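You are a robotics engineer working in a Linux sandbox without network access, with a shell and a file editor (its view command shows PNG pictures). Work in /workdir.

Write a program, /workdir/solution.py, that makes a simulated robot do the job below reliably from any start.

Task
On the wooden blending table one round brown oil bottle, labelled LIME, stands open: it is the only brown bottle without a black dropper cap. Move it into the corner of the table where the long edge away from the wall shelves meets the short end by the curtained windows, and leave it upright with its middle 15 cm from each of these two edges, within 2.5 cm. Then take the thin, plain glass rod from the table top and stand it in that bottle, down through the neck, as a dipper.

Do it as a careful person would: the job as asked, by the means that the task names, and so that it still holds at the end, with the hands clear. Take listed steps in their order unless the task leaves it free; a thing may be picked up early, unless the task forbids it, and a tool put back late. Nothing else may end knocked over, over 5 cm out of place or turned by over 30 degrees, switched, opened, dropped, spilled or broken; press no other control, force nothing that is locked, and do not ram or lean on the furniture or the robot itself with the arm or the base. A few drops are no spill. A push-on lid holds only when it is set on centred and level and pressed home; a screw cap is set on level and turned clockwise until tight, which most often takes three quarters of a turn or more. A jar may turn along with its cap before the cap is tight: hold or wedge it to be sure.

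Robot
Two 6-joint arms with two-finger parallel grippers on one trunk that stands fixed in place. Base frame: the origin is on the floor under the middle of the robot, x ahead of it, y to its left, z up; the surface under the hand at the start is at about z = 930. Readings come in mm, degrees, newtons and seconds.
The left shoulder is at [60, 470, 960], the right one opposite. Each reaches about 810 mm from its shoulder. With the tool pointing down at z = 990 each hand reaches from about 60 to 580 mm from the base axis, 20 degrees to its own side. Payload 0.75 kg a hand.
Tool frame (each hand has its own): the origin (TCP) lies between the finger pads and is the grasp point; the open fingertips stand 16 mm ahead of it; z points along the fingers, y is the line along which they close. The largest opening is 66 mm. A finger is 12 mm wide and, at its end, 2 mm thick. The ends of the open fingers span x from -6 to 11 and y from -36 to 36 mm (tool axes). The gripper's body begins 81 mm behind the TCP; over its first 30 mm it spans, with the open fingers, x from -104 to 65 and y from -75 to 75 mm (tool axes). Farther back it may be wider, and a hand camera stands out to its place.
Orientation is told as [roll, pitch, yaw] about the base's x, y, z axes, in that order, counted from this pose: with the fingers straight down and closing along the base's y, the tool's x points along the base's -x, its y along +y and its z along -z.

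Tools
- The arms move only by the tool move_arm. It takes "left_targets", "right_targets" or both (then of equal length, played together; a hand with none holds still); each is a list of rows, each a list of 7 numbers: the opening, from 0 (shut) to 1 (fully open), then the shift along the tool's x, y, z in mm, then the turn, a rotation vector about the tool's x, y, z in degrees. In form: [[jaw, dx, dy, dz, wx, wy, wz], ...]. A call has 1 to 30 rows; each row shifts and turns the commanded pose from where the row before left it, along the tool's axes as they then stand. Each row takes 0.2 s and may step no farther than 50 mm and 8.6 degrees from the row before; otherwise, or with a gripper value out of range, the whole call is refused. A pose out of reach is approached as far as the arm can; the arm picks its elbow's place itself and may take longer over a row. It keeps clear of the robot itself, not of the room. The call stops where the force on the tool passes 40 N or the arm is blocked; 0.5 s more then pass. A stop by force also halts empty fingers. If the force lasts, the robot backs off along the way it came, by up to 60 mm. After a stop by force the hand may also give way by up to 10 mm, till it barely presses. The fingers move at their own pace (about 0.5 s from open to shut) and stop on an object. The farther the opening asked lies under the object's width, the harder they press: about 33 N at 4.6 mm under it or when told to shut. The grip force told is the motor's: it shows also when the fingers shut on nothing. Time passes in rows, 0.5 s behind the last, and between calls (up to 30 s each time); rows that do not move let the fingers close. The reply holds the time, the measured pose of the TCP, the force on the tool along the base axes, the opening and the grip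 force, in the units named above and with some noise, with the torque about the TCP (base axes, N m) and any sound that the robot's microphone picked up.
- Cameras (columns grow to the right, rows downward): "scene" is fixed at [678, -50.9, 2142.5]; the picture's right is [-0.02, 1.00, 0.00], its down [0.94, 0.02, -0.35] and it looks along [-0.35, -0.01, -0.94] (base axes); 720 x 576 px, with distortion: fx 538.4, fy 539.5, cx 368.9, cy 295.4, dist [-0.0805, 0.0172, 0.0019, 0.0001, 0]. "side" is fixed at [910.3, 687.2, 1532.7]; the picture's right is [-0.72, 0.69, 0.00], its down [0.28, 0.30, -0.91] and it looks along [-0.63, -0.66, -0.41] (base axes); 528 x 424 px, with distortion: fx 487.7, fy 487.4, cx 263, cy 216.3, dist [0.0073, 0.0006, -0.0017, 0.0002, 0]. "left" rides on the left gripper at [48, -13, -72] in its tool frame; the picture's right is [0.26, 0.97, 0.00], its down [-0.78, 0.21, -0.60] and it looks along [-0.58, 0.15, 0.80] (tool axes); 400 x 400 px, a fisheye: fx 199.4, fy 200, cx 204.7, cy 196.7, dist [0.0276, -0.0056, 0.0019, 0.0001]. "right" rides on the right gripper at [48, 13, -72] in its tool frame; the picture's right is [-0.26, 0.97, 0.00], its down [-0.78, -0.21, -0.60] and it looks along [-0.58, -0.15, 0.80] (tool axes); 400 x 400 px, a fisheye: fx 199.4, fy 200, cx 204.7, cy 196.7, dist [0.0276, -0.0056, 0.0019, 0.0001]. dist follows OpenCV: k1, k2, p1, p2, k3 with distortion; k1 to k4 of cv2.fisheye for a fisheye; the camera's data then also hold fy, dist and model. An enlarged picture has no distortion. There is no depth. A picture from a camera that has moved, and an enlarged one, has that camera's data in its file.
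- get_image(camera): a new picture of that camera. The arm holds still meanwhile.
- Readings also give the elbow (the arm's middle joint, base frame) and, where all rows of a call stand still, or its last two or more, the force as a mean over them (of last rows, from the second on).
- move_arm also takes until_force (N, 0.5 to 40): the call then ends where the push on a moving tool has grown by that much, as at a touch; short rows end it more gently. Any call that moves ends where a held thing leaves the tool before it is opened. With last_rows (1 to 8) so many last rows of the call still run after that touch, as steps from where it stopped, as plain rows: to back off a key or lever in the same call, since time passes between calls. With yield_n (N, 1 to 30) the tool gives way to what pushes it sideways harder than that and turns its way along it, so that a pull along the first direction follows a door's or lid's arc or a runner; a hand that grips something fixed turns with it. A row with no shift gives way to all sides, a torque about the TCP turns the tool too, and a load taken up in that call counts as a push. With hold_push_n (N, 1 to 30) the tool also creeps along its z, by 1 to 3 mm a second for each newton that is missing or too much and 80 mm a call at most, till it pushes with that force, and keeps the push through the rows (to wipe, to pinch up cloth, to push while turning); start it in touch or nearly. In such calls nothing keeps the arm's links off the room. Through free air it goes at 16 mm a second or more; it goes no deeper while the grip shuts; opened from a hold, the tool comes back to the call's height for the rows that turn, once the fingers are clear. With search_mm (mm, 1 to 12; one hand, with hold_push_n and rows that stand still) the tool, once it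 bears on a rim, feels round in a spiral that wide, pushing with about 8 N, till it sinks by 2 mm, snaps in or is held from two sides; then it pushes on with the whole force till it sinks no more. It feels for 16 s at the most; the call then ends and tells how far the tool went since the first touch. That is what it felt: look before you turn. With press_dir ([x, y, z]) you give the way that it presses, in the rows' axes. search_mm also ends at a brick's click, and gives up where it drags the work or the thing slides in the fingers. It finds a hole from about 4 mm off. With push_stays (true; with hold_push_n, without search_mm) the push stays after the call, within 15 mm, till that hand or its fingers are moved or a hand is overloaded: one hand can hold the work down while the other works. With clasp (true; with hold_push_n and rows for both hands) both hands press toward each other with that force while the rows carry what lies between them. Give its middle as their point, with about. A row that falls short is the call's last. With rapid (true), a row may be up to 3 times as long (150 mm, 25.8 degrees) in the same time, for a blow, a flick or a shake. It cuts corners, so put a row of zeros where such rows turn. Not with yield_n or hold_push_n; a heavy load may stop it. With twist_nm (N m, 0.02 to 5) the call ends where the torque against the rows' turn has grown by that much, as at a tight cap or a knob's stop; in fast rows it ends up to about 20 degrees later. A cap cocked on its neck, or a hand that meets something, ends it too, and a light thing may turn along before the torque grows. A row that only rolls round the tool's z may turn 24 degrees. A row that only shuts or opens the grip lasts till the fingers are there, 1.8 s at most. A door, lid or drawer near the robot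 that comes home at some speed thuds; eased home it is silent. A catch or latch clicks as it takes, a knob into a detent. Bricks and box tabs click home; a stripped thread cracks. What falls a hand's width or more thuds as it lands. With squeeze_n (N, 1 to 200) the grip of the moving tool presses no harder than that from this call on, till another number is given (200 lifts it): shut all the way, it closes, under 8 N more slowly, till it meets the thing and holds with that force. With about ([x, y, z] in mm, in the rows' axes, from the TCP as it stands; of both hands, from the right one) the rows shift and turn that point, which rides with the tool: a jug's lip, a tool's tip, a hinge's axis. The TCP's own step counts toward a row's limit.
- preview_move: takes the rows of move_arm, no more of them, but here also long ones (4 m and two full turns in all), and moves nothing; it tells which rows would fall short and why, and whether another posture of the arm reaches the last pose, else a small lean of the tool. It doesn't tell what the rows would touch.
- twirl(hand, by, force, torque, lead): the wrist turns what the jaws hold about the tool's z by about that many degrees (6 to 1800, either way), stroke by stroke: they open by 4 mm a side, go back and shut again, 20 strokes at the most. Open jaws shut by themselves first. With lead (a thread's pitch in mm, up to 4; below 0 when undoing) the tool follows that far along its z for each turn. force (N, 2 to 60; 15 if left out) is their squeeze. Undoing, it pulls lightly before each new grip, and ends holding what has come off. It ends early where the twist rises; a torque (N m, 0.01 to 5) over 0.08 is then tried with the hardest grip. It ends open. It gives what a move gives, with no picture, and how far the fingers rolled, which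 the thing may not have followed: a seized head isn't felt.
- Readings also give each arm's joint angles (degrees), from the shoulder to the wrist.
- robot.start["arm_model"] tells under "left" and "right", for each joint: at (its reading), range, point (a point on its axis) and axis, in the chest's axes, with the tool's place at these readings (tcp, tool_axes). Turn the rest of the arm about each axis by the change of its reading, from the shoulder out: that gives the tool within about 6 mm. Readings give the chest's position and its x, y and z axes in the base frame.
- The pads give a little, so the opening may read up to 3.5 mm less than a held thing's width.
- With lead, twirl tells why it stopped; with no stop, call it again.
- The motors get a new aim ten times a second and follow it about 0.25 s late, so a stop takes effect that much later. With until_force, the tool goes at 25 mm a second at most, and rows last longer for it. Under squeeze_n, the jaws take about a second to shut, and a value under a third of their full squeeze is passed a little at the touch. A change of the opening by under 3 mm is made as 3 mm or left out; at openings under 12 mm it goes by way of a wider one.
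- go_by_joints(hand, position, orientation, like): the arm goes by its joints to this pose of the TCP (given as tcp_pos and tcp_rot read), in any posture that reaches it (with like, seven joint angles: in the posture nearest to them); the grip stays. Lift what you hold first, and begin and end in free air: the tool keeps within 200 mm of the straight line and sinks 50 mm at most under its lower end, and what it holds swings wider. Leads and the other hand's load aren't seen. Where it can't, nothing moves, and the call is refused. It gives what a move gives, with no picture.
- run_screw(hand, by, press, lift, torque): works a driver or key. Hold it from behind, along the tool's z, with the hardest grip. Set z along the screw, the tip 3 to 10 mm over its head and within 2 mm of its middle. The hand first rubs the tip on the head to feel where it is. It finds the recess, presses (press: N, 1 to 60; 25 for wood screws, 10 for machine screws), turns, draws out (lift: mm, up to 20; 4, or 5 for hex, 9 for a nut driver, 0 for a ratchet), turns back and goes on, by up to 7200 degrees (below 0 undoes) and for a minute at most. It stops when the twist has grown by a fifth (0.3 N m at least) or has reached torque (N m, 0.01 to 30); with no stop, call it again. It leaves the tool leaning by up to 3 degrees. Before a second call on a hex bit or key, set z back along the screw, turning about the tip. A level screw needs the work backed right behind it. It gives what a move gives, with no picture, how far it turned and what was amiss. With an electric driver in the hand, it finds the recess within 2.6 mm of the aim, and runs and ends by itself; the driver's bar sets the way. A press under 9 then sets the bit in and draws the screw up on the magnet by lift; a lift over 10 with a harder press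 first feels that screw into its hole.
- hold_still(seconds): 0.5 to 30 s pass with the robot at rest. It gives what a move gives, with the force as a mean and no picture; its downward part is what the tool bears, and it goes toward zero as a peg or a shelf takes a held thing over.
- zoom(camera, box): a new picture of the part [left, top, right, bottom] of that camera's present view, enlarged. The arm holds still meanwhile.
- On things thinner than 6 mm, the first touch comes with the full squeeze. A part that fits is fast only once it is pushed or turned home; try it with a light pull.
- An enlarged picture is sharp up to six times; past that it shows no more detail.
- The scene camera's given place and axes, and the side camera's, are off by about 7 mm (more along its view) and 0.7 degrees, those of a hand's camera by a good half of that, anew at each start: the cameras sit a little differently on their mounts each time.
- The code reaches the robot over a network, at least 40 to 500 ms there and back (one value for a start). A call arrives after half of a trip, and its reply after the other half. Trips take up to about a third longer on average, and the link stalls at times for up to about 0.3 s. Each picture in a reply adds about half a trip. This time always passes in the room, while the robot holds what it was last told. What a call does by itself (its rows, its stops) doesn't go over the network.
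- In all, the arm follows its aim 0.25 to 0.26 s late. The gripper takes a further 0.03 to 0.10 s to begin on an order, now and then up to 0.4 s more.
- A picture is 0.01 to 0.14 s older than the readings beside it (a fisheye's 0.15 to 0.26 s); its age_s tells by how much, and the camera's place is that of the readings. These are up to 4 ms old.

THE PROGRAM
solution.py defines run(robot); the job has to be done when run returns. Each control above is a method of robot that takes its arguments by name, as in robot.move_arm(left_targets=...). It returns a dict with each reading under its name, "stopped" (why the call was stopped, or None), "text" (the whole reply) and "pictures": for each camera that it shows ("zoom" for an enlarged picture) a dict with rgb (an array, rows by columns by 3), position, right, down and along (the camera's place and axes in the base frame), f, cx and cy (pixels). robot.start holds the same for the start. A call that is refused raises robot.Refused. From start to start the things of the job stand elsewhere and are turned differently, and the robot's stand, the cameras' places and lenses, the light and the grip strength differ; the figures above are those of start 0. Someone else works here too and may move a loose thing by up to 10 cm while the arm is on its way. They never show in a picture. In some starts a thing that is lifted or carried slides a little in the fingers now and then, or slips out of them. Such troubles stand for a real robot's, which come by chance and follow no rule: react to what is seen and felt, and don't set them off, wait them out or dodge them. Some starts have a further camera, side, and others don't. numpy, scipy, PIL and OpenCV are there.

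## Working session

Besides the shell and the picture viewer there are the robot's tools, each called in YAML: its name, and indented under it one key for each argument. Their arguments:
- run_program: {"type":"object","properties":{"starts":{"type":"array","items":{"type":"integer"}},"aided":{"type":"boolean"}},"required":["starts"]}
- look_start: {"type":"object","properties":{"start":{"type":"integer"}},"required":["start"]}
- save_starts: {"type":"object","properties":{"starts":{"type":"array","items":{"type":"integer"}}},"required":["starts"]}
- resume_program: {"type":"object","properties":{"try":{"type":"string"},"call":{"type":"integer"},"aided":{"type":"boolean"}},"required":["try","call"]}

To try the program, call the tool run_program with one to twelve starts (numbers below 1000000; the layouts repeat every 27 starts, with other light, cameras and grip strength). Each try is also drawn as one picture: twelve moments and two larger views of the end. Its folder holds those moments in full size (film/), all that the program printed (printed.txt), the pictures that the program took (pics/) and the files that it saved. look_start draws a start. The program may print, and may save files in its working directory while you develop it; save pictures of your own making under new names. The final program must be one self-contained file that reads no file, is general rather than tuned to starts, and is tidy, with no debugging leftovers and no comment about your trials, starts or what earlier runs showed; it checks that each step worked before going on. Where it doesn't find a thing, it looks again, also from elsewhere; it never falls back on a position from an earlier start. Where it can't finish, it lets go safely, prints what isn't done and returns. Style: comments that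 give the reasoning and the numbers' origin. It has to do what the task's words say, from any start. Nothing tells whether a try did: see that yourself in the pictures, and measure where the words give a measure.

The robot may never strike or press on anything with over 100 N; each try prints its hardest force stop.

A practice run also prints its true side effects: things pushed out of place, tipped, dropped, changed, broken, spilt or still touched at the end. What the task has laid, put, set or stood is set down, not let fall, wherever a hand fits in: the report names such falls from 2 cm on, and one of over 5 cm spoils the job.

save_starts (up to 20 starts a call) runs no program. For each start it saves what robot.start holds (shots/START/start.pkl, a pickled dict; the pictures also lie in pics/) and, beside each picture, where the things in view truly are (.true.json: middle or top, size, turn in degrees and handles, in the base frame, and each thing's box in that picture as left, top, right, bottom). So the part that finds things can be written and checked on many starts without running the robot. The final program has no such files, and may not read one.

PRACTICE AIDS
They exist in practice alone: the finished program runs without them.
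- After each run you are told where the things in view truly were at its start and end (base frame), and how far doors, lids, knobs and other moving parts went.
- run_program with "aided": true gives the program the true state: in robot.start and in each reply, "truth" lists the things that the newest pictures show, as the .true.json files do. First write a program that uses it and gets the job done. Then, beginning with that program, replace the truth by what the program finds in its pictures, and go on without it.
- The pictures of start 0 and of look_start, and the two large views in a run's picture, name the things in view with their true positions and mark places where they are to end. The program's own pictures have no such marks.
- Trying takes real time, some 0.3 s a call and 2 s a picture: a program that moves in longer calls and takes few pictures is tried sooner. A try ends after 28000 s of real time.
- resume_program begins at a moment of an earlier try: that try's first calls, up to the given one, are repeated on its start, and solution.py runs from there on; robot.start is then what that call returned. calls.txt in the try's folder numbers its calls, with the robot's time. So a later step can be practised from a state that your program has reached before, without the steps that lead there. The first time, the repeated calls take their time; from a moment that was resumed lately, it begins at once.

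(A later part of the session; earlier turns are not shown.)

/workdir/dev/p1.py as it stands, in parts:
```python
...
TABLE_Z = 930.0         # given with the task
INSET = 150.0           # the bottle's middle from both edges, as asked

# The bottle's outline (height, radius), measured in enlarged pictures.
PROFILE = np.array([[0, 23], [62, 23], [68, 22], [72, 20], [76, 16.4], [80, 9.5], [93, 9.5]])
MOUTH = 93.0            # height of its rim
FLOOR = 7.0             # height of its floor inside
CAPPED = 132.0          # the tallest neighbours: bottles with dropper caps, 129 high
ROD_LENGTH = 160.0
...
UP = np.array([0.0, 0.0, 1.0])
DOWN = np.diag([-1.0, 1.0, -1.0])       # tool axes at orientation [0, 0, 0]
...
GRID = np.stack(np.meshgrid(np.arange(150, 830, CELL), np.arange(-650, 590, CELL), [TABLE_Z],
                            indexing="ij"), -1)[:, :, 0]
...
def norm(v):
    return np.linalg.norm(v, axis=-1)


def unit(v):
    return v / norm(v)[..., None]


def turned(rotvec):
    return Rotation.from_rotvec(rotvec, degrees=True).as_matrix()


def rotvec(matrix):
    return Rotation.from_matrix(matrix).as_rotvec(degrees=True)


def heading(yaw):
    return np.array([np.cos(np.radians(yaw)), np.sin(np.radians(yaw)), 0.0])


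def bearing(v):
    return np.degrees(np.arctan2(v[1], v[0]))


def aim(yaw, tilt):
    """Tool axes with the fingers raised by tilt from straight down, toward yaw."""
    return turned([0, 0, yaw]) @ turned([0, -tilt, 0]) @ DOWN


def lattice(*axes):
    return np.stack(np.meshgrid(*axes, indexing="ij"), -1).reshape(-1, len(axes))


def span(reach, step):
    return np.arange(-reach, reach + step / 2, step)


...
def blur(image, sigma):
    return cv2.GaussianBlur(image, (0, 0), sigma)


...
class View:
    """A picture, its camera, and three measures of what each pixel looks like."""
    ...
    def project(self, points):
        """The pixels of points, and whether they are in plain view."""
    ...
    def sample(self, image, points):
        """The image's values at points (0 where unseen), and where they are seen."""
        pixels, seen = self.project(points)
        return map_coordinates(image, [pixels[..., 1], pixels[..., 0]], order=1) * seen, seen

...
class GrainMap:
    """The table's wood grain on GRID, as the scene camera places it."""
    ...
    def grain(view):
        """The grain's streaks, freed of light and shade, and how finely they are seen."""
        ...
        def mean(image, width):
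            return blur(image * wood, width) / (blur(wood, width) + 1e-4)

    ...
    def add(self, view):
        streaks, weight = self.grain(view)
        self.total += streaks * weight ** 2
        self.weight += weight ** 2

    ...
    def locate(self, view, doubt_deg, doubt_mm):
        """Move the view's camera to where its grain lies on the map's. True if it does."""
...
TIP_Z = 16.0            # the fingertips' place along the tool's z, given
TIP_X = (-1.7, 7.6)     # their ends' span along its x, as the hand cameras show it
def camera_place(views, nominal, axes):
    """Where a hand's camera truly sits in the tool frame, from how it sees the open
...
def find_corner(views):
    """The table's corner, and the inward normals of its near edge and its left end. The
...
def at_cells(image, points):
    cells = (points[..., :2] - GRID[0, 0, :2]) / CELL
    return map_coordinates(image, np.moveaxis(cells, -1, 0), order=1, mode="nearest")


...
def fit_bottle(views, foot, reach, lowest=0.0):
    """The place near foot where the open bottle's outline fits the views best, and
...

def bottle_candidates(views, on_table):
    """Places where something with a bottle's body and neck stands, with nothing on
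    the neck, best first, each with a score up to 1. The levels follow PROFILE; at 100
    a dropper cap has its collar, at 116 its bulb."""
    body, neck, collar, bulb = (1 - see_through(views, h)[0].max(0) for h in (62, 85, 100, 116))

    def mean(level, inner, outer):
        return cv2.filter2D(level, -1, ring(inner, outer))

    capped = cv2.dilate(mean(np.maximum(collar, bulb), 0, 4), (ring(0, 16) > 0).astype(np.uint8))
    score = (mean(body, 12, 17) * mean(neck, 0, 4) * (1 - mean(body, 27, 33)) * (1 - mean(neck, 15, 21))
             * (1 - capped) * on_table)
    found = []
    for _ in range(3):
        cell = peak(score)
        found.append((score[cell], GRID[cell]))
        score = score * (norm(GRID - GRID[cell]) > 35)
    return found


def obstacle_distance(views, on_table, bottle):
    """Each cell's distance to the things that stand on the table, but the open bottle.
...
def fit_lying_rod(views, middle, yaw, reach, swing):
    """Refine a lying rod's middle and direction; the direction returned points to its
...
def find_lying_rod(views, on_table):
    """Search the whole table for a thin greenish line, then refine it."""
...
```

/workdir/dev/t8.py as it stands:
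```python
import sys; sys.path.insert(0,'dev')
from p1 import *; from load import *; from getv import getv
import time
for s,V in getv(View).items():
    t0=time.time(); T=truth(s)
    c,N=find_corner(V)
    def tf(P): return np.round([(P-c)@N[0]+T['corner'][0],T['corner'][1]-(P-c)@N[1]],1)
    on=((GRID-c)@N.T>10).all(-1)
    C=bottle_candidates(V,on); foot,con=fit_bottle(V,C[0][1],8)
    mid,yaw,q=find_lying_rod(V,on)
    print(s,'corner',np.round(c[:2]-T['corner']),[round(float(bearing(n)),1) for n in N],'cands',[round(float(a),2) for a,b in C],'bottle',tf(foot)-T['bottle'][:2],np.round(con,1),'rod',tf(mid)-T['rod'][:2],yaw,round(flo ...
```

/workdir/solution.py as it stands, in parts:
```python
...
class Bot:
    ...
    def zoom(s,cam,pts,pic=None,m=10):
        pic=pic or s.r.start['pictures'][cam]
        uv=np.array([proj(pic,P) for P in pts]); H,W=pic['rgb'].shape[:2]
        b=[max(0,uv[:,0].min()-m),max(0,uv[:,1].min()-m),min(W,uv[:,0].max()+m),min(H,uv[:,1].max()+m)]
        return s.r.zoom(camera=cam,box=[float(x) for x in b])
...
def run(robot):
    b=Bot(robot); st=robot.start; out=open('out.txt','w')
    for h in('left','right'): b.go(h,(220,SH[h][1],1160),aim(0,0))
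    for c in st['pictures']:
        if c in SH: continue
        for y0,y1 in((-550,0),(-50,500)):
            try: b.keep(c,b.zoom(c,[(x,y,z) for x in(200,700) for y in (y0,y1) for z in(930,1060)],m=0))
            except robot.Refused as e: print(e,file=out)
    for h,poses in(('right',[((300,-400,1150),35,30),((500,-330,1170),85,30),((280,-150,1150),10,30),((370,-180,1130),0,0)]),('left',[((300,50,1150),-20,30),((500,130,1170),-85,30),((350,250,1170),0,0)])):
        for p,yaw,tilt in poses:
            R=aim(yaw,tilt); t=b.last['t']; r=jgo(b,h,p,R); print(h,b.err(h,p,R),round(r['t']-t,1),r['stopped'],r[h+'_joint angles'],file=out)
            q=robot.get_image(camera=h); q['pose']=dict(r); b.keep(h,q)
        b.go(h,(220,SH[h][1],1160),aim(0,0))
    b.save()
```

```bash
cd /workdir; sed -i 's/for h in (62, 85, 100, 116))/for h in (62, 85, 104, 116))/; s/The levels follow PROFILE; at 100$/The levels follow PROFILE; at 104/' dev/p1.py
cat >> dev/p1.py <<'E'


def sight_rod(view, tip, axis, reach, mouth):
    """Find a rod that hangs near (tip, axis) over the bottle's mouth. Returns two points
    on it and its lower end, each right but for its depth in this view; or None."""
    side = unit(np.cross(tip - view.pos, UP))
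    rise = unit(axis - np.cross(UP, side) * (axis @ np.cross(UP, side)) * 0)
    hidden = max(0.0, (mouth[2] + 4 - tip[2]) / rise[2])        # the part inside the bottle
    along = np.arange(hidden - (0 if hidden else reach), min(hidden + 75, GRIP_AT - 12), 0.5)
    across = span(reach + 18, 0.25)
    glass, seen = (a.reshape(len(along), -1).astype(np.float32)
                   for a in view.sample(view.glass, tip + lattice(along, across) @ [rise, side]))
    glass = cv2.blur(glass, (13, 3))
    ridge = (glass - np.maximum(np.roll(glass, 22, 1), np.roll(glass, -22, 1))) * seen
    rows = np.arange(len(along))
    sure = along > (hidden or min(reach, 12))
    pivot = along[sure].mean()

    def profile(lines):
        columns = (lines[:, :1] + lines[:, 1:] * (along - pivot) - across[0]) / 0.25
        return map_coordinates(ridge, [rows + 0 * columns, columns], order=1)

    lines = lattice(span(reach, 0.5), span(0.01 * reach + 0.04, 0.01))
    line = lines[np.argmax(profile(lines)[:, sure].mean(1))]
    lines = line + lattice(span(0.6, 0.1), span(0.015, 0.003))
    line = lines[np.argmax(profile(lines)[:, sure].mean(1))]
    contrast = profile(line[None])[0]
    level = np.median(contrast[sure])
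    if level < 0.12:
        return None

    def point(distance):
        return tip + distance * rise + (line[0] + line[1] * (distance - pivot)) * side

    # The end is where the ridge, summed from above, stops gaining on half its level.
    gain = np.cumsum((np.minimum(contrast, level) - level / 2)[::-1])[::-1]
    end = np.argmax(gain)
    clear_end = not hidden and 6 < end and contrast[end - 6:end].mean() < level / 2 < contrast[end:end + 16].mean()
    return point(along[sure][0]), point(along[-1]), point(along[end]) if clear_end else None, level


def triangulate_rod(sights, tip, axis, doubt):
    """The rod's tip and axis that fit all sights (camera place, what sight_rod gave), and
    the covariance of the rod's level place at the mouth. The guess holds within doubt."""
    # Unknowns: the tip's shift, and the change of the axis along x and y.
    rows = list(np.diag(1 / np.r_[[doubt] * 3, [0.01 * doubt] * 2]))
    misses = [0.0] * 5
    for camera, (low, high, end, _) in sights:
        normal = unit(np.cross(low - camera, high - camera))
        for point in (low, high):
            distance = (point - tip) @ axis
            rows.append(np.r_[normal, distance * normal[:2]] / 0.5)     # a line is good to 0.5 mm
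            misses.append((camera - tip - distance * axis) @ normal / 0.5)
        if end is not None:
            upward = np.cross(normal, unit(end - camera))
            rows.append(np.r_[upward, 0, 0] / 1.5)                      # its end to 1.5 mm
            misses.append((end - tip) @ upward / 1.5)
    rows, misses = np.array(rows), np.array(misses)
    change = np.linalg.lstsq(rows, misses)[0]
    worst = abs(rows @ change - misses)[5:].max(initial=0)
    return tip + change[:3], unit(axis + np.r_[change[3:], 0]), np.linalg.inv(rows.T @ rows), worst
E
cat > dev/p2.py <<'E'


# ---------------------------------------------------------------- the arms

class Trouble(Exception):
    """A step did not work; its message tells what was seen or felt."""


def note(*what):
    pass


def hand_points(opening):
    """Points on a hand's surface in the tool frame. The body's size is given; the fingers
    flare toward it, and the camera and the wrist are rounded up."""
    fingers = [[x, side * y, TIP_Z - back] for back in (0, 16, 32, 54, 76) for side in (-1, 1)
               for x in (-2 - 0.2 * back, 8 + 0.2 * back) for y in (opening / 2, opening / 2 + 3 + 0.4 * back)]
    body = lattice(np.linspace(-104, 65, 8), np.linspace(-75, 75, 7), [-81, -111])
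    camera = lattice([35, 65], [-30, 0, 30], [-60])
    wrist = lattice([-45, 0, 45], [-45, 0, 45], [-150, -200, -240])
    return np.vstack([fingers, body, camera, wrist])


class Arm:
    """One arm. Its poses are true ones, in the grain map's frame; the readings' error, as
    the last look showed it, is taken off on the way to the robot."""

    FULL_OPENING = 66.0

    def __init__(self, robot, name):
        self.robot, self.name = robot, name
        start = robot.start
        model = start["arm_model"][name]
        joints = np.array(model["point"])
        self.shoulder = joints[1] + start["chest position"]
        self.upper, self.fore = norm(joints[3] - joints[1]), norm(joints[5] - joints[3])
        self.wrist_to_tcp = norm(model["tcp"] - joints[5])
        self.shift, self.turn = np.zeros(3), np.eye(3)
        self.jaw = 1.0
        self.take(start)
        view = View(start["pictures"][name])
        self.camera_axes = self.reading[1].T @ view.rot
        self.camera_read = (view.pos - self.reading[0]) @ self.reading[1]
        self.camera_place = self.camera_read
        self.calibrated = False

    def take(self, reply):
        angles = reply[self.name + "_tcp_rot"]
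        self.reading = (np.array(reply[self.name + "_tcp_pos"]),
                        Rotation.from_euler("xyz", angles, degrees=True).as_matrix() @ DOWN)
        self.width = reply[self.name + "_width"]
        self.force = np.array(reply[self.name + "_ft_force"])
        self.reply = reply

    @property
    def pose(self):
        return self.reading[0] + self.shift, self.turn @ self.reading[1]

    def radial(self, point):
        return bearing(point - self.shoulder)

    def elbow_and_wrist(self, pose):
        wrist = pose[0] - self.shift - self.wrist_to_tcp * pose[1][:, 2]
        line = wrist - self.shoulder
        length = norm(line)
        along = (self.upper ** 2 - self.fore ** 2 + length ** 2) / (2 * length)
        upward = unit(UP - line * line[2] / length ** 2)
        return self.shoulder + along * line / length + np.sqrt(max(self.upper ** 2 - along ** 2, 0)) * upward, wrist

    def slack(self, pose):
        """How far the pose is inside the arm's range, in mm of stretch or degrees of a joint."""
        elbow, wrist = self.elbow_and_wrist(pose)
        line, forearm = wrist - self.shoulder, unit(wrist - elbow)
        straight = aim(bearing(line), np.degrees(np.arccos(-forearm[2])))
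        local = straight.T @ pose[1]
        bend = np.degrees(np.arccos(np.clip(local[2, 2], -1, 1)))
        roll = np.degrees(np.arctan2(local[1, 0] - local[0, 1], local[0, 0] + local[1, 1]))
        # The wrist bends 126 degrees down and 105 up, and rolls 175; the 6 degrees by
        # which the readings may be off have to fit in as well.
        return min(self.upper + self.fore - 12 - norm(line), norm(line[:2]) - 90,
                   3 * ((119 if local[0, 2] > 0 else 98) - bend), 3 * (160 - abs(roll)))

    def between(self, start, end, step=30.0, turn=7.0):
        """Poses along a straight line. The tool turns evenly relative to the arm's own
        plane, so the wrist never takes the long way round."""
        first, last = (turned([0, 0, -self.radial(p)]) @ axes for p, axes in (start, end))
        swing = rotvec(first.T @ last)
        angle = norm(swing) + abs(self.radial(end[0]) - self.radial(start[0]))
        count = int(max(1, np.ceil(norm(end[0] - start[0]) / step), np.ceil(angle / turn)))
        poses = []
        for part in np.arange(1, count + 1) / count:
            position = start[0] + part * (end[0] - start[0])
            poses.append((position, turned([0, 0, self.radial(position)]) @ first @ turned(part * swing)))
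        return poses

    def path(self, poses, step=30.0, turn=7.0):
        return [poses[0]] + [p for a, b in zip(poses, poses[1:]) for p in self.between(a, b, step, turn)]

    def send(self, rows, **options):
        """Run the rows; returns why the robot stopped early, if it did."""
        for first in range(0, len(rows), 30):
            targets = [[float(value) for value in row] for row in rows[first:first + 30]]
            reply = self.robot.move_arm(**{self.name + "_targets": targets}, **options)
            self.take(reply)
            if reply["stopped"]:
                return reply["stopped"]
        return None

    def try_move(self, *poses, step=30.0, **options):
        path = self.path([self.reading] + [(p - self.shift, self.turn.T @ axes) for p, axes in poses], step, 5.5)
        rows = [[self.jaw, *((b[0] - a[0]) @ a[1]), *rotvec(a[1].T @ b[1])] for a, b in zip(path, path[1:])]
        return self.send(rows, **options)

    def move(self, *poses, **options):
        stopped = self.try_move(*poses, **options)
        if stopped:
            raise Trouble(f"the {self.name} arm stopped: {stopped}")

    def settle(self, pose, tolerance=1.0, tries=4, **options):
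        """Move there; friction leaves the tool some mm short, so add what the readings lack."""
        for _ in range(tries):
            self.move(pose, **options)
            note("  settle", self.name, np.round(self.pose[0] - pose[0], 1), np.round(rotvec(self.pose[1] @ pose[1].T), 1), self.force)
            if norm(self.pose[0] - pose[0]) < tolerance:
                break

    def set_opening(self, opening, rows=3, **options):
        jaws = np.linspace(self.jaw, opening / self.FULL_OPENING, rows + 1)[1:]
        self.jaw = jaws[-1]
        self.send([[jaw, 0, 0, 0, 0, 0, 0] for jaw in jaws], **options)

    def look(self, grain):
        """Take a picture and learn from the grain where the hand truly is. None if it can't be told."""
        self.take(self.robot.hold_still(seconds=0.5))       # a fisheye's picture is up to 0.26 s old
        view = View(self.robot.get_image(camera=self.name)["pictures"][self.name])
        position, axes = self.pose
        view.pos, view.rot = position + axes @ self.camera_place, axes @ self.camera_axes
        view.hand = (self.camera_place, self.camera_axes, self.width)
        if not grain.locate(view, doubt_deg=4, doubt_mm=15):
            note("  look failed", self.name)
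            return None
        self.learn(view)
        return view

    def learn(self, view):
        axes = view.rot @ self.camera_axes.T
        self.turn = axes @ self.reading[1].T
        self.shift = view.pos - axes @ self.camera_place - self.reading[0]
        note("  look", self.name, "at", np.round(self.pose[0]), "shift", np.round(self.shift, 1), "turn", np.round(rotvec(self.turn), 1))

    def calibrate(self, views):
        """Find the camera's true place from these views, the last of them taken where the hand is."""
        place = camera_place(views, self.camera_read, self.camera_axes)
        note("  camera", self.name, None if place is None else np.round(place - self.camera_read, 1))
        if place is not None:
            self.camera_place, self.calibrated = place, True
            for view in views:
                view.hand = (place, *view.hand[1:])
            self.learn(views[-1])

    def viewpoint(self, target, yaw, slope, distance):
        """The pose from which the camera looks along yaw and down by slope at the target.
        The view is clearest 8 degrees off the tool's z, short of the fingertips."""
        axes = aim(yaw, 90 - slope - 8)
        sight = np.cos(np.radians(slope)) * heading(yaw) - np.sin(np.radians(slope)) * UP
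        return target - distance * sight - axes @ self.camera_place, axes

    def volume(self, pose):
        """Points on the hand and along the forearm."""
        return np.vstack([pose[0] + hand_points(self.FULL_OPENING) @ pose[1].T,
                          np.linspace(*self.elbow_and_wrist(pose), 8) + self.shift])
E
cat > dev/p3.py <<'E'


# ---------------------------------------------------------------- the job

SAFE_Z = TABLE_Z + CAPPED + 55      # a TCP this high has all of the hand over the bottles
BOTTLE_GRIP = 50.0      # grip height: on the straight wall, just over the centre of mass
CARRY = 22.0            # carried low, a bottle that slips has not far to go
GRIP_AT = 118.0         # from the rod's tip: the fingers end 30 mm over the neck
PAD = np.array([sum(TIP_X) / 2, 0, TIP_Z])      # the middle of the fingertips' ends


def raised(pose, height):
    return pose[0] + height * UP, pose[1]


class Job:
    def __init__(self, robot):
        self.robot = robot
        self.arms = [Arm(robot, "right"), Arm(robot, "left")]
        self.grain = GrainMap()
        self.fixed = {}         # each fixed camera's view at the start, with its place corrected
        self.corner = self.normals = self.goal = self.on_table = None
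        self.distance = np.full(GRID.shape[:2], 1e3)
        self.bottle = None

    def other(self, arm):
        return self.arms[arm is self.arms[0]]

    # ------------------------------------------------------------ getting about

    def clearance(self, poses, points, bottle=False):
        """The least room between these tool points and the things on the table."""
        world = np.concatenate([p + points @ axes.T for p, axes in poses])
        height = world[:, 2] - TABLE_Z
        # Over its shoulder, at 80, a capped bottle is 9 mm slimmer.
        room = np.maximum(at_cells(self.distance, world) + 9 * (height > 80), height - CAPPED)
        if bottle:
            room = np.minimum(room, np.maximum(norm((world - self.bottle)[:, :2]) - 23, height - MOUTH))
        return room.min()

    @staticmethod
    def overhead(arm, pose):
        """A pose over this one at the safe height; the fingers rise if that is needed to reach it."""
        position = np.r_[pose[0][:2], max(pose[0][2], SAFE_Z)]
        for extra in range(0, 61, 10):
            high = position, turned(extra * heading(arm.radial(position) - 90)) @ pose[1]
            if arm.slack(high) > 0:
                break
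        return high

    def travel(self, arm, pose):
        """Go over all that stands on the table."""
        arm.move(self.overhead(arm, arm.pose), self.overhead(arm, pose), pose, step=40)

    def park(self, arm):
        rest = arm.shoulder + [170, 0, 200] + arm.shift
        if norm(arm.pose[0] - rest) > 30:
            self.travel(arm, (rest, arm.turn @ DOWN))

    # ------------------------------------------------------------ looking

    def enlarge(self, camera, view, points):
        """An enlarged picture of the part of a standing camera's view that holds the points."""
        pixels, seen = view.project(points)
        size = np.array(view.rgb.shape[1::-1])
        low, high = np.clip(pixels.min(0), 0, size), np.clip(pixels.max(0), 0, size)
        if not seen.any() or min(high - low) < 12:
            return None
        box = [float(value) for value in (*low, *high)]
        close = View(self.robot.zoom(camera=camera, box=box)["pictures"]["zoom"])
        close.pos, close.rot, close.hand = view.pos, view.rot, view.hand
        return close

    def fixed_views(self, *regions):
        views = [self.enlarge(name, view, region) for name, view in self.fixed.items() for region in regions]
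        return [view for view in views if view is not None]

    def table_views(self):
        """The table's front in two halves, from the fixed cameras."""
        return self.fixed_views(*(lattice(np.linspace(200, 700, 3), np.linspace(y, y + 550, 3), [TABLE_Z, SAFE_Z - 55])
                                  for y in (-550, -50)))

    def tour(self, arm, poses):
        """Pictures from these poses, for the map as well."""
        self.park(self.other(arm))
        views, view = [], None
        for pose in poses:
            self.travel(arm, pose)
            view = arm.look(self.grain)
            if view is not None:
                self.grain.add(view)
                views.append(view)
        if view is not None and not arm.calibrated:
            arm.calibrate(views)
        return views

    def survey(self):
        """Look over the table from all cameras; each hand looks ahead, along the table, and down."""
        for arm in self.arms:
            self.park(arm)
        views = self.table_views()
        stations = {"right": [((300, -400), 35, 30), ((500, -330), 85, 30), ((280, -150), 10, 30), ((350, -200), 0, 5)],
                    "left": [((300, 50), -20, 30), ((490, 150), -85, 30), ((330, 270), 0, 0)]}
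        for arm in self.arms:
            views += self.tour(arm, [(np.array([*place, SAFE_Z + 35]) + arm.shift, aim(yaw, tilt))
                                     for place, yaw, tilt in stations[arm.name]])
        return views

    def look_round(self, point, yaws=(-50, 0, 50)):
        """Close views of a place from several sides, by the nearer hand."""
        arm = min(self.arms, key=lambda a: norm(a.shoulder - point))
        poses = []
        for yaw in arm.radial(point) + np.array(yaws):
            options = [arm.viewpoint(point + 60 * UP, yaw, slope, distance)
                       for slope, distance in ((50, 230), (40, 260), (30, 330))]
            poses += [pose for pose in options if arm.slack(pose) > 0 and pose[0][2] >= SAFE_Z][:1]
        return self.tour(arm, poses)

    def learn_table(self):
        """Map the grain, place all cameras on it and find the corner. Returns the views."""
        pictures = self.robot.start["pictures"]
        self.fixed["scene"] = View(pictures["scene"])
        for arm in self.arms:
            self.park(arm)
        for view in [self.fixed["scene"], *self.table_views()]:
            self.grain.add(view)
        if "side" in pictures:
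            side = View(pictures["side"])
            if self.grain.locate(side, doubt_deg=1, doubt_mm=15):
                self.fixed["side"] = side
        views = []
        for _ in range(2):
            views += self.survey()
            found = find_corner(views)
            if found is not None and all(arm.calibrated for arm in self.arms):
                self.corner, self.normals = found
                self.goal = self.corner + np.linalg.lstsq(self.normals, [INSET, INSET])[0]
                self.on_table = self.inset(GRID) > 5
                note("corner", np.round(self.corner, 1), np.round([bearing(n) for n in self.normals], 1))
                return views
        raise Trouble("the table's corner or the hands' fingertips were not made out")

    def inset(self, points):
        return ((points - self.corner) @ self.normals.T).min(-1)

    def find_bottle(self, views):
        """Find the open bottle and what stands round it; look closer while it is in doubt."""
        views = list(views)
        for attempt in range(4):
            found = bottle_candidates(views, self.on_table)
            note("candidates", [(round(float(s), 2), np.round(p[:2])) for s, p in found])
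            (score, foot), (second, _) = found[:2]
            # Capped bottles and the shadows between them score up to about 0.25.
            if score > max(0.4, 2.5 * second):
                self.bottle = fit_bottle(views, foot, reach=8)[0]
                self.distance = obstacle_distance(views, self.inset(GRID) > 45, self.bottle)
                return
            if attempt < 3:
                views += self.look_round(found[attempt][1])
        raise Trouble("no open bottle was seen standing on the table")

    # ------------------------------------------------------------ the bottle

    @staticmethod
    def bottle_grip(foot, yaw, tilt):
        """The pose that holds the bottle, and the direction in which the hand leaves it."""
        axes = aim(yaw, tilt)
        return (foot + BOTTLE_GRIP * UP - PAD[0] * axes[:, 0], axes), -aim(yaw, tilt / 2)[:, 2]

    def best_bottle_grip(self, arm, foot, tilt):
        """(merit, yaw) of the grip with the most room round the hand and in the arm."""
        options = []
        for offset in span(75, 15):
            yaw = arm.radial(foot) + offset
            grip, back = self.bottle_grip(foot, yaw, tilt)
            hover = grip[0] + 115 * back, grip[1]
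            path = arm.path([self.overhead(arm, hover), hover, grip], step=20, turn=15)
            slack = min(map(arm.slack, path))
            if slack > 0:
                room = self.clearance(path, hand_points(arm.FULL_OPENING))
                options.append((min(room, 25) - 0.25 * max(0, 30 - slack) - 0.03 * abs(offset), yaw))
        return max(options, default=(-np.inf, None))

    def best_route(self, arm, start, end):
        """(room, poses) of a low way between two grips: straight, or out of the crowd first."""
        rim = [[*(23 * heading(yaw))[:2], z] for yaw in range(0, 360, 30) for z in (-BOTTLE_GRIP, 10)]
        points = np.vstack([hand_points(46), (rim + PAD[0] * start[1][:, 0]) @ start[1]])
        start, end = raised(start, CARRY), raised(end, CARRY)
        routes = [[start, end]] + [[start, (start[0] + length * heading(yaw), start[1]), end]
                                   for length in (60, 130) for yaw in range(0, 360, 20)]
        options = []
        for route in routes:
            path = arm.path(route, step=12)
            if min(map(arm.slack, path[::3])) > 0 and self.inset(route[1][0]) > 60:
                length = sum(norm(b[0] - a[0]) for a, b in zip(route, route[1:]))
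                # The start itself may be tight; what counts is the room gained on leaving it.
                room = self.clearance(path[min(2, len(path) - 1):], points)
                options.append((min(room, 35) - 0.03 * length, room, route))
        return max(options, key=lambda option: option[0], default=(0, -np.inf, None))[1:]

    def plan_carry(self, destination):
        """(merit, arm, tilt, yaw at the bottle, yaw at the destination), the best there is."""
        plans = []
        for arm in self.arms:
            # Past 55 degrees the hand's camera comes too near the table.
            for tilt in (5, 15, 25, 35, 45, 55):
                pick, pick_yaw = self.best_bottle_grip(arm, self.bottle, tilt)
                place, place_yaw = self.best_bottle_grip(arm, destination, tilt)
                plans.append((min(pick, place) - 0.04 * abs(tilt - 25), arm, tilt, pick_yaw, place_yaw))
        return max(plans, key=lambda plan: plan[0])

    def free_spots(self, room):
        """Places on the table with this much room, those best reached by both arms first."""
        cells = GRID[::10, ::10][((self.distance > room) & (self.inset(GRID) > 90))[::10, ::10]]
        return cells[np.argsort(np.max([norm(cells - arm.shoulder) for arm in self.arms], 0))]

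    def move_bottle(self):
        """Carry the bottle to the goal, or to where the other arm can take it on."""
        destination, plan = self.goal, self.plan_carry(self.goal)
        if plan[0] < 10:
            spots = [spot for spot in self.free_spots(110) if norm(spot - self.bottle) > 60
                     and self.rod_distance(spot) > 70]
            if spots:
                relay = self.plan_carry(spots[0])
                if relay[0] > plan[0] + 3:
                    destination, plan = spots[0], relay
        merit, arm, tilt, pick_yaw, place_yaw = plan
        note("carry", arm.name, "merit", round(merit, 1), "tilt", tilt, pick_yaw, place_yaw, np.round(self.bottle, 1), "to", np.round(destination, 1))
        if merit < -3:
            raise Trouble("no hand has room to take the bottle")
        self.park(self.other(arm))
        grip, back = self.grasp_bottle(arm, pick_yaw, tilt)
        place, back = self.bottle_grip(destination, place_yaw, tilt)
        room, route = self.best_route(arm, grip, place)
        note("route", round(room, 1), [np.round(p[0]) for p in route])
        arm.settle(route[0], tolerance=4, step=10)
        arm.move(*route[1:], step=18)
        arm.look(self.grain)
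        arm.settle(route[-1], tolerance=2)
        self.lower(arm, raised(place, -3))
        note("placed", np.round(arm.pose[0] - place[0], 1), arm.width)
        arm.set_opening(arm.FULL_OPENING, rows=5)
        arm.move((arm.pose[0] + 115 * back, arm.pose[1]), step=20)
        view = arm.look(self.grain)
        self.bottle, contrast = fit_bottle([view], destination, reach=20)
        note("bottle now", np.round(self.bottle, 1), contrast)

    def rod_distance(self, point):
        middle, yaw = self.rod
        along = np.clip((point - middle) @ heading(yaw), -ROD_LENGTH / 2, ROD_LENGTH / 2)
        return norm((point - middle - along * heading(yaw))[:2])

    def grasp_bottle(self, arm, yaw, tilt):
        """Come down on the bottle in stages, finding it anew at each: it may have been moved."""
        arm.set_opening(arm.FULL_OPENING)
        for distance, reach in ((115, 24), (60, 12)):
            grip, back = self.bottle_grip(self.bottle, yaw, tilt)
            stage = grip[0] + distance * back, grip[1]
            if distance > 100:
                self.travel(arm, stage)
            else:
                arm.move(stage, step=15)
            view = arm.look(self.grain)
            if view is None:
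                raise Trouble("the hand's camera did not make out the table")
            foot, contrast = fit_bottle([view], self.bottle, reach)
            note("bottle seen", np.round(foot - self.bottle, 1), contrast)
            if contrast[0] < 0.25:
                raise Trouble("the bottle is no longer where it was seen")
            self.bottle = foot
        grip, back = self.bottle_grip(self.bottle, yaw, tilt)
        arm.settle((grip[0] + 45 * back, grip[1]), tolerance=2.5, tries=2)
        arm.settle(grip, tolerance=1.5, step=12)
        arm.set_opening(0, rows=6)
        note("gripped", arm.width, np.round(arm.pose[0] - grip[0], 1))
        if not 40 < arm.width < 48:
            raise Trouble(f"the fingers closed to {arm.width} mm, not on the bottle")
        return grip, back

    def lower(self, arm, pose, force=12):
        """Go down to the pose, or until something bears the tool."""
        for _ in range(5):
            before = arm.pose[0][2]
            stopped = arm.try_move(pose, step=4, until_force=force)
            note("  lower", np.round(arm.pose[0] - pose[0], 1), arm.force, stopped)
            if arm.pose[0][2] < pose[0][2] + 1 or before - arm.pose[0][2] < 0.7:
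                break

    # ------------------------------------------------------------ the rod

    def find_rod(self, views):
        middle, yaw, score = find_lying_rod(views, self.inset(GRID) > 15)
        note("rod", np.round(middle, 1), yaw, score)
        self.rod = middle, yaw
        return score > 0.15

    @staticmethod
    def rod_grip(middle, yaw, tilt):
        """The pose with the fingertips on the table, beside the rod's end that lies toward yaw."""
        axes = aim(yaw, tilt)
        spot = np.r_[middle[:2], TABLE_Z] + (GRIP_AT - ROD_LENGTH / 2) * heading(yaw)
        lowest = (TIP_X[1] - PAD[0]) * np.sin(np.radians(tilt))
        return spot + lowest * UP - axes @ PAD, axes

    def dipping_pose(self, arm, tilt, height):
        """The pose that holds a rod, taken at this tilt, upright over the bottle with its tip at that height."""
        axes = aim(arm.radial(self.bottle), 90 + tilt)
        return self.bottle + (height + GRIP_AT) * UP - axes @ (PAD - 2 * UP), axes

    def plan_rod(self, middle, yaw):
        """(merit, arm, yaw, tilt) for an arm that can both take the rod and dip it."""
        plans = []
        for arm in self.arms:
            for tilt in (10, 15, 20, 25):
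                dips = [self.dipping_pose(arm, tilt, height) for height in (FLOOR, MOUTH + 35)]
                for flip in (0, 180):
                    grip = self.rod_grip(middle, yaw + flip, tilt)
                    poses = [grip, raised(grip, 50), *dips]
                    merit = min(*map(arm.slack, poses), self.clearance(poses, hand_points(30)), 25)
                    plans.append((merit - 0.3 * (tilt - 10) - 15 * (flip > 0), arm, yaw + flip, tilt))
        return max(plans, key=lambda plan: plan[0])

    def grasp_rod(self, arm, yaw, tilt):
        """Returns the rod's tip and its axis, toward the held end, in the tool frame."""
        self.park(self.other(arm))
        middle = self.rod[0]
        arm.set_opening(arm.FULL_OPENING)
        for height in (90, 30):
            stage = raised(self.rod_grip(middle, yaw, tilt), height)
            if height > 50:
                stage = stage[0] - 25 * heading(yaw), stage[1]
                self.travel(arm, stage)
            else:
                arm.move(stage, step=15)
            view = arm.look(self.grain)
            if view is None:
                raise Trouble("the hand's camera did not make out the table")
            seen, seen_yaw, score = fit_lying_rod([view], middle, yaw, reach=12, swing=4)
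            note("rod seen", np.round(seen - middle, 1), seen_yaw, score)
            if score < 0.1:
                raise Trouble("the rod is no longer where it was seen")
            if height > 50:
                middle, yaw = seen, yaw + (seen_yaw - yaw + 90) % 180 - 90
        grip = self.rod_grip(middle, yaw, tilt)
        arm.set_opening(24)
        arm.settle(raised(grip, 14), tolerance=1.5, step=8)
        self.lower(arm, raised(grip, -3))
        note("at table", np.round(arm.pose[0] - grip[0], 1))
        position, axes = arm.pose
        arm.set_opening(0, rows=5)
        note("gripped", arm.width, np.round(arm.pose[0] - grip[0], 1))
        arm.move(raised(arm.pose, 30), step=8)
        note("lifted", arm.width)
        if not 1.5 < arm.width < 8:
            raise Trouble(f"the fingers closed to {arm.width} mm, not on the rod")
        axis = heading(yaw) @ axes
        return PAD - 2 * UP - GRIP_AT * axis, axis

    def watch_poses(self, watcher, holder, dips):
        """Poses from which the free hand sees the bottle's mouth, by the yaw of their view."""
        taken = np.vstack([holder.volume(pose) for pose in dips])
        poses = {}
        for yaw in watcher.radial(self.bottle) + span(60, 10):
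            behind = (yaw - holder.radial(self.bottle)) % 360
            for slope, distance in ((38, 250), (35, 300), (28, 360), (22, 440)):
                pose = watcher.viewpoint(self.bottle + (MOUTH + 25) * UP, yaw, slope, distance)
                points = watcher.volume(pose)
                # The curtains hang about 250 mm past the table's end.
                beside_end = (points - self.corner) @ self.normals[0] > 50
                if (50 < behind < 310 and watcher.slack(pose) > 0 and norm(points[:, None] - taken).min() > 60
                        and ((points[beside_end] - self.corner) @ self.normals[1] > -190).all()):
                    poses[yaw] = pose
                    break
        return poses

    def sight(self, camera, view, tip, axis, reach):
        """One camera's sight of the hanging rod, corrected by where it sees the bottle's neck."""
        mouth = self.bottle + MOUTH * UP
        close = self.enlarge(camera, view, mouth + lattice([-32, 32], [-32, 32], [-30, 100]))
        if close is None:
            return None
        foot, contrast = fit_bottle([close], self.bottle, reach=10, lowest=55)
        close.pos = close.pos + self.bottle - foot
        found = sight_rod(close, tip, axis, reach, mouth) if contrast[0] > 0.3 else None
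        note("  sight", camera, np.round(foot - self.bottle, 1), np.round(contrast, 2), None if found is None else (round(float(found[3]), 2), found[2] is not None))
        dump(camera, close, tip, axis, reach, mouth, found)
        return found and (close.pos, found)

    def measure_rod(self, holder, watcher, stations, rod, doubt):
        """The held rod's tip and axis in the tool frame, as the cameras show them."""
        position, axes = holder.pose
        guess = position + axes @ rod[0], axes @ rod[1]
        # From nearly overhead a rod is too short in the picture.
        sights = [self.sight(name, view, *guess, 2 * doubt) for name, view in self.fixed.items()
                  if unit(view.pos - self.bottle)[2] < 0.9]
        left = list(stations)
        for _ in range(4):
            if self.station is not None and self.station in left:
                left.remove(self.station)
                if self.watching is not None:
                    sights.append(self.sight(watcher.name, self.watching, *guess, 2 * doubt))
            sights = [sight for sight in sights if sight]
            tip, axis, spread, worst = triangulate_rod(sights, *guess, doubt)
            values, vectors = np.linalg.eigh(spread[:2, :2])
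            note("  rod", np.round(tip - self.bottle, 1), np.round(axis, 3), "was", np.round(guess[0] - self.bottle, 1), "sd", np.round(np.sqrt(np.diag(spread)), 2), "worst", round(worst, 1))
            if len(sights) > 1 and values[1] < 1.0 ** 2 and self.station is not None:
                return (tip - position) @ axes, axis @ axes
            if not left:
                break
            # Next look across the direction that is known least.
            self.go_to_station(watcher, stations, min(left, key=lambda yaw: abs(heading(yaw)[:2] @ vectors[:, 1])))
        raise Trouble("the rod was not seen from two sides")

    def go_to_station(self, watcher, stations, yaw):
        """Round the bottle from station to station, which keeps clear of the other hand."""
        if self.station is None:
            middle = min(stations, key=lambda a: abs(a - watcher.radial(self.bottle)))
            self.travel(watcher, stations[middle])
            self.station = middle
        way = sorted((a for a in stations if min(yaw, self.station) <= a <= max(yaw, self.station)),
                     key=lambda a: abs(a - self.station))
        watcher.move(*(stations[a] for a in way))
        self.station, self.watching = yaw, watcher.look(self.grain)

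    def dip_rod(self, arm, tilt, rod):
        watcher = self.other(arm)
        dips = [self.dipping_pose(arm, tilt, height) for height in (MOUTH + 35, MOUTH, FLOOR)]
        stations = self.watch_poses(watcher, arm, dips)
        note("stations", np.round(list(stations)))
        self.station = self.watching = None
        # Turn the rod upright in the arm's own plane, where the wrist passes its straight
        # position without flipping, and high enough for the tip to clear the bottles.
        high = self.overhead(arm, arm.pose)
        radial = arm.radial(high[0])
        turning = np.r_[arm.shoulder[:2], TABLE_Z + CAPPED + GRIP_AT + 15] + 480 * heading(radial)
        arm.move(high, (turning, arm.turn @ aim(radial, 35)), (turning, arm.turn @ aim(radial, 90 + tilt)),
                 raised(dips[0], 12), dips[0], step=25)
        note("upright", arm.width, arm.reply[arm.name + "_joint angles"])

        def pose_for(height):
            position, axes = arm.pose
            axes = turned(np.degrees(np.cross(axes @ rod[1], UP))) @ axes
            return self.bottle + height * UP - axes @ rod[0], axes

        for height, doubt in ((MOUTH + 16, 12), (MOUTH + 5, 4), (MOUTH - 12, 3), (MOUTH - 45, 3), (FLOOR + 3, 3)):
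            rod = self.measure_rod(arm, watcher, stations, rod, doubt)
            arm.settle(pose_for(height), tolerance=1.2, step=5)
        self.measure_rod(arm, watcher, stations, rod, 3)
        arm.set_opening(30, rows=5)
        arm.move((arm.pose[0] - 70 * heading(bearing(arm.pose[1][:, 2])), arm.pose[1]), step=12)
        self.go_to_station(watcher, stations, min(stations, key=lambda a: abs(a - watcher.radial(self.bottle))))
        self.park(watcher)
        self.park(arm)

    def do(self):
        views = self.learn_table()
        self.find_bottle(views)
        self.find_rod(views)
        for _ in range(3):
            self.move_bottle()
            if norm(self.bottle - self.goal) < 10:
                break
        merit, arm, yaw, tilt = self.plan_rod(*self.rod)
        note("rod plan", merit, arm.name, yaw, tilt)
        rod = self.grasp_rod(arm, yaw, tilt)
        self.dip_rod(arm, tilt, rod)


def run(robot):
    try:
        Job(robot).do()
    except Trouble as trouble:
        print("Not done:", trouble)
E
cat > dev/dbg.py <<'E'


import pickle, time, traceback
_log=open('log.txt','w'); _dumps=[]; _t=[0]
np.set_printoptions(suppress=True,precision=2,linewidth=200,legacy='1.25')
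def note(*what): print(f'{_t[0]:6.1f}',*what,file=_log,flush=True)
def dump(camera,view,*rest): _dumps.append((camera,dict(vars(view),rgb=view.rgb.astype(np.uint8),wood=None,table=None,glass=None),rest))
class _Spy:
    def __init__(s,r): s._r=r; s.start=r.start; s.Refused=r.Refused
    def __getattr__(s,k):
        f=getattr(s._r,k)
        def g(**kw):
            r=f(**kw); _t[0]=r.get('t',_t[0])
            if r.get('stopped'): note('   !! stopped',r['stopped'])
            for key in r:
                if 'sound' in key or 'hear' in key: note('   !!',key,r[key])
            return r
        return g
_run=run
def run(robot):
    t=time.time()
    try: _run(_Spy(robot))
    except Exception: note(traceback.format_exc()); print('CRASH',traceback.format_exc()[-200:])
    note('real',round(time.time()-t)); pickle.dump(_dumps,open('dumps.pkl','wb'))
E
cat > mk.sh <<'E'
cat dev/p1.py dev/p2.py dev/p3.py dev/dbg.py > solution.py; python3 -m py_compile solution.py
E
sh mk.sh; python3 dev/t8.py | cut -c1-75
```

```text
4 corner [  0. -19.] [-0.3, -90.3] cands [0.86, 0.03, 0.03] bottle [3.2 8.7
9 corner [ -6. -11.] [-0.2, -90.0] cands [0.76, 0.14, 0.05] bottle [6.  4.5
16 corner [-21.   3.] [-0.6, -90.5] cands [0.91, 0.1, 0.09] bottle [8.1 7.1
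17 corner [-25.  -7.] [-0.4, -90.5] cands [0.25, 0.11, 0.08] bottle [12.9 1
26 corner [10.  0.] [1.1, -89.2] cands [0.95, 0.23, 0.19] bottle [4.6 4.7] 
22 corner [ -4. -10.] [-0.0, -90.0] cands [0.94, 0.09, 0.07] bottle [2.  4.
20 corner [  7. -14.] [-0.4, -90.2] cands [0.74, 0.05, 0.05] bottle [3.  7.
8 corner [ -5. -23.] [0.5, -89.4] cands [0.45, 0.29, 0.24] bottle [3.5 3.5]
```

run_program:
  starts: [0]

```text
start 0: the program ran to its end; ended at 102 s after 65 calls; force stops 0; side effects: none; picture: runs/006_start0/film.png
truly, at the start (base frame, mm): dropper bottle middle [469.0, -37.0, 977.0], turned -71.0 degrees; blending table left end top [360.0, -250.0, 930.0], turned -90.0 degrees; glass rod middle [340.0, -150.0, 933.0], turned -90.0 degrees; dropper cap middle [420.0, -350.0, 985.0], turned -90.0 degrees; dropper cap middle [562.0, -393.0, 1004.0], turned -43.0 degrees; dropper cap middle [576.0, -455.0, 1004.0], turned 167.0 degrees; dropper cap middle [568.0, -344.0, 1004.0], turned -133.0 degrees; dropper bottle middle [562.0, -393.0, 977.0], turned -43.0 degrees; dropper bottle middle [576.0, -455.0, 977.0], turned 167.0 degrees; dropper cap middle [568.0, -291.0, 1004.0], turned 72.0 degrees; dropper bottle middle [568.0, -344.0, 977.0], turned -133.0 degrees; dropper bottle middle [568.0, -291.0, 977.0], turned 72.0 degrees; dropper bottle middle [666.0, -450.0, 994.0], turned 146.0 degrees; dropper cap middle [623.0, -252.0, 1004.0], turned 142.0 degrees; dropper bottle middle [666.0, -501.0, 994.0], turned -145.0 degrees; dropper cap middle [680.0, -563.0, 1004.0], turned 162.0 degrees
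truly, at the end (base frame, mm): dropper bottle middle [386.0, 148.0, 977.0], turned -64.0 degrees; blending table left end top [360.0, -250.0, 930.0], turned -90.0 degrees; glass rod middle [354.0, -79.0, 933.0], turned -93.0 degrees; dropper bottle middle [527.0, -149.0, 977.0], turned -126.0 degrees; dropper cap middle [527.0, -149.0, 1004.0], turned -126.0 degrees; dropper cap middle [420.0, -350.0, 985.0], turned -90.0 degrees; dropper bottle middle [575.0, -55.0, 977.0], turned -73.0 degrees; dropper cap middle [575.0, -55.0, 1004.0], turned -73.0 degrees; dropper bottle middle [568.0, -291.0, 977.0], turned 72.0 degrees; dropper cap middle [568.0, -291.0, 1004.0], turned 72.0 degrees; dropper bottle middle [622.0, -160.0, 994.0], turned 35.0 degrees; dropper bottle middle [623.0, -252.0, 977.0], turned 142.0 degrees; dropper cap middle [623.0, -252.0, 1004.0], turned 142.0 degrees; dropper bottle middle [568.0, -344.0, 977.0], turned -133.0 degrees; dropper cap middle [568.0, -344.0, 1004.0], turned -133.0 degrees; dropper bottle middle [650.0, -65.0, 977.0], turned -168.0 degrees
Not done: the rod is no longer where it was seen
```

```bash
cd /workdir; cut -c1-210 runs/006_start0/log.txt
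```

```text
   8.0   look right at [ 300. -387. 1155.] shift [ 2.  12.9  4.8] turn [-0.6 -1.5  1.6]
  12.3   look right at [ 498. -331. 1154.] shift [ 0.9 14.4  4.8] turn [ 0.4 -1.6  1.6]
  20.3   look right at [ 279. -152. 1151.] shift [ 2.6 12.   5.3] turn [-0.5 -0.9  1.8]
  24.2   look right at [ 350. -201. 1151.] shift [3.7 9.9 2.8] turn [ 0.3 -0.7  2. ]
  24.2   camera right [-4.4 -4.  -5.2]
  24.2   look right at [ 346. -197. 1145.] shift [-0.2 14.  -2.8] turn [ 0.3 -0.7  2. ]
  35.1   look left at [ 300.   70. 1155.] shift [ 4.3 19.4  5. ] turn [-1.3  0.6  2.3]
  42.0   look left at [ 493.  146. 1148.] shift [ 5.1 15.   1.1] turn [0.6 1.7 1.9]
  48.4   look left at [ 332.  273. 1148.] shift [ 3.2 21.9  3. ] turn [0.1 0.3 2.4]
  48.4   camera left [-2.   3.6  1.6]
  48.4   look left at [ 329.  270. 1150.] shift [ 1.2 18.3  4.6] turn [0.1 0.3 2.4]
  48.4 corner [240.  311.9 930. ] [ -0.6 -90.5]
  48.4 candidates [(0.95, array([470., -20.])), (0.04, array([ 562., -476.])), (0.04, array([668., 300.]))]
  48.4 rod [ 339.  -137.5  933. ] -0.5 0.40909427
  48.4 carry left merit 24.2 tilt 45 -50.340527236011084 -43.27715844360341 [470.  -24.8 930. ] to [388.3 160.6 930. ]
  59.8   look left at [ 441.    7. 1098.] shift [ 0.3 14.7  2.4] turn [-0.9  1.7  1.2]
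  59.8 bottle seen [ 0.8 -1.2  0. ] [0.7]
  62.9   look left at [ 457.  -10. 1035.] shift [ 0.2 14.   0.8] turn [-1.2  1.5  0.9]
  62.9 bottle seen [0.8 0.  0. ] [0.53]
  64.0   settle left [-1.8  1.4 -4. ] [0.3 0.6 0.2] [-11.5  16.1  -2.4]
  64.8   settle left [ 0.5 -0.4 -0.7] [-0.  -0.   0.3] [-11.2  15.5  -3.6]
  66.1   settle left [-0.7  0.1  0.6] [ 0.2 -0.1 -0.1] [-12.4  16.4  -2.3]
  68.3 gripped 41.6 [-0.3 -2.   1.7]
  68.3 route 71.6 [array([ 473.,  -28., 1004.]), array([ 390.,  159., 1004.])]
  69.5   settle left [ -0.5  -0.2 -12.6] [ 0.9  0.6 -0.1] [-10.3  12.1  -6.8]
  70.5   settle left [ -0.5  -0.5 -10.8] [0.7 0.9 0.2] [ 1.8 -3.2 -4.5]
  71.4   settle left [ 1.1 -1.1 -8.3] [0.5 0.2 0.1] [  8.5 -12.4  -4.1]
  72.2   settle left [ 0.2 -0.5 -1.1] [0.1 0.1 0. ] [ 1.7 -3.9 -9.8]
  76.2   look left at [ 391.  161. 1014.] shift [ 1.  14.   0.5] turn [-1.1  1.6  1. ]
  77.3   settle left [1.3 2.3 8.7] [-1.1 -0.6  0.5] [ 6.3 -4.2  2.5]
  78.1   settle left [-0.5 -0.6  5.3] [-0.6 -0.7 -0. ] [-2.   2.5  1.7]
  78.8   settle left [-0.9  0.2 -0.3] [ 0.2 -0.1 -0.3] [-1.8  4.4  0.6]
  80.8   lower [ 0.5 -1.1  5.5] [-1.8 -0.3  6.9] None
  81.8   lower [ 1.  -1.2  5.1] [-2.7  2.5  9.1] None
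  81.8 placed [ 1.  -1.2  2.1] 41.6
  87.1   look left at [ 360.  189. 1068.] shift [ 0.9 15.4  1.4] turn [-0.9  1.5  1.4]
  87.1 bottle now [388.7 160.2 930. ] [0.75]
  87.1 rod plan 25.0 right -0.5 10
  99.1   look right at [ 355. -136. 1031.] shift [ 1.6 15.4 -2.6] turn [ 0.  -0.3  2. ]
  99.1 rod seen [ 3.  -0.5  0. ] -0.5 0.48678917
 101.8   look right at [ 381. -138.  984.] shift [ 1.4 15.3 -3.1] turn [-0.  -0.7  2. ]
 101.8 rod seen [-102.4   20.2    0. ] 181.0 -0.00931677
 101.8 real 170
```

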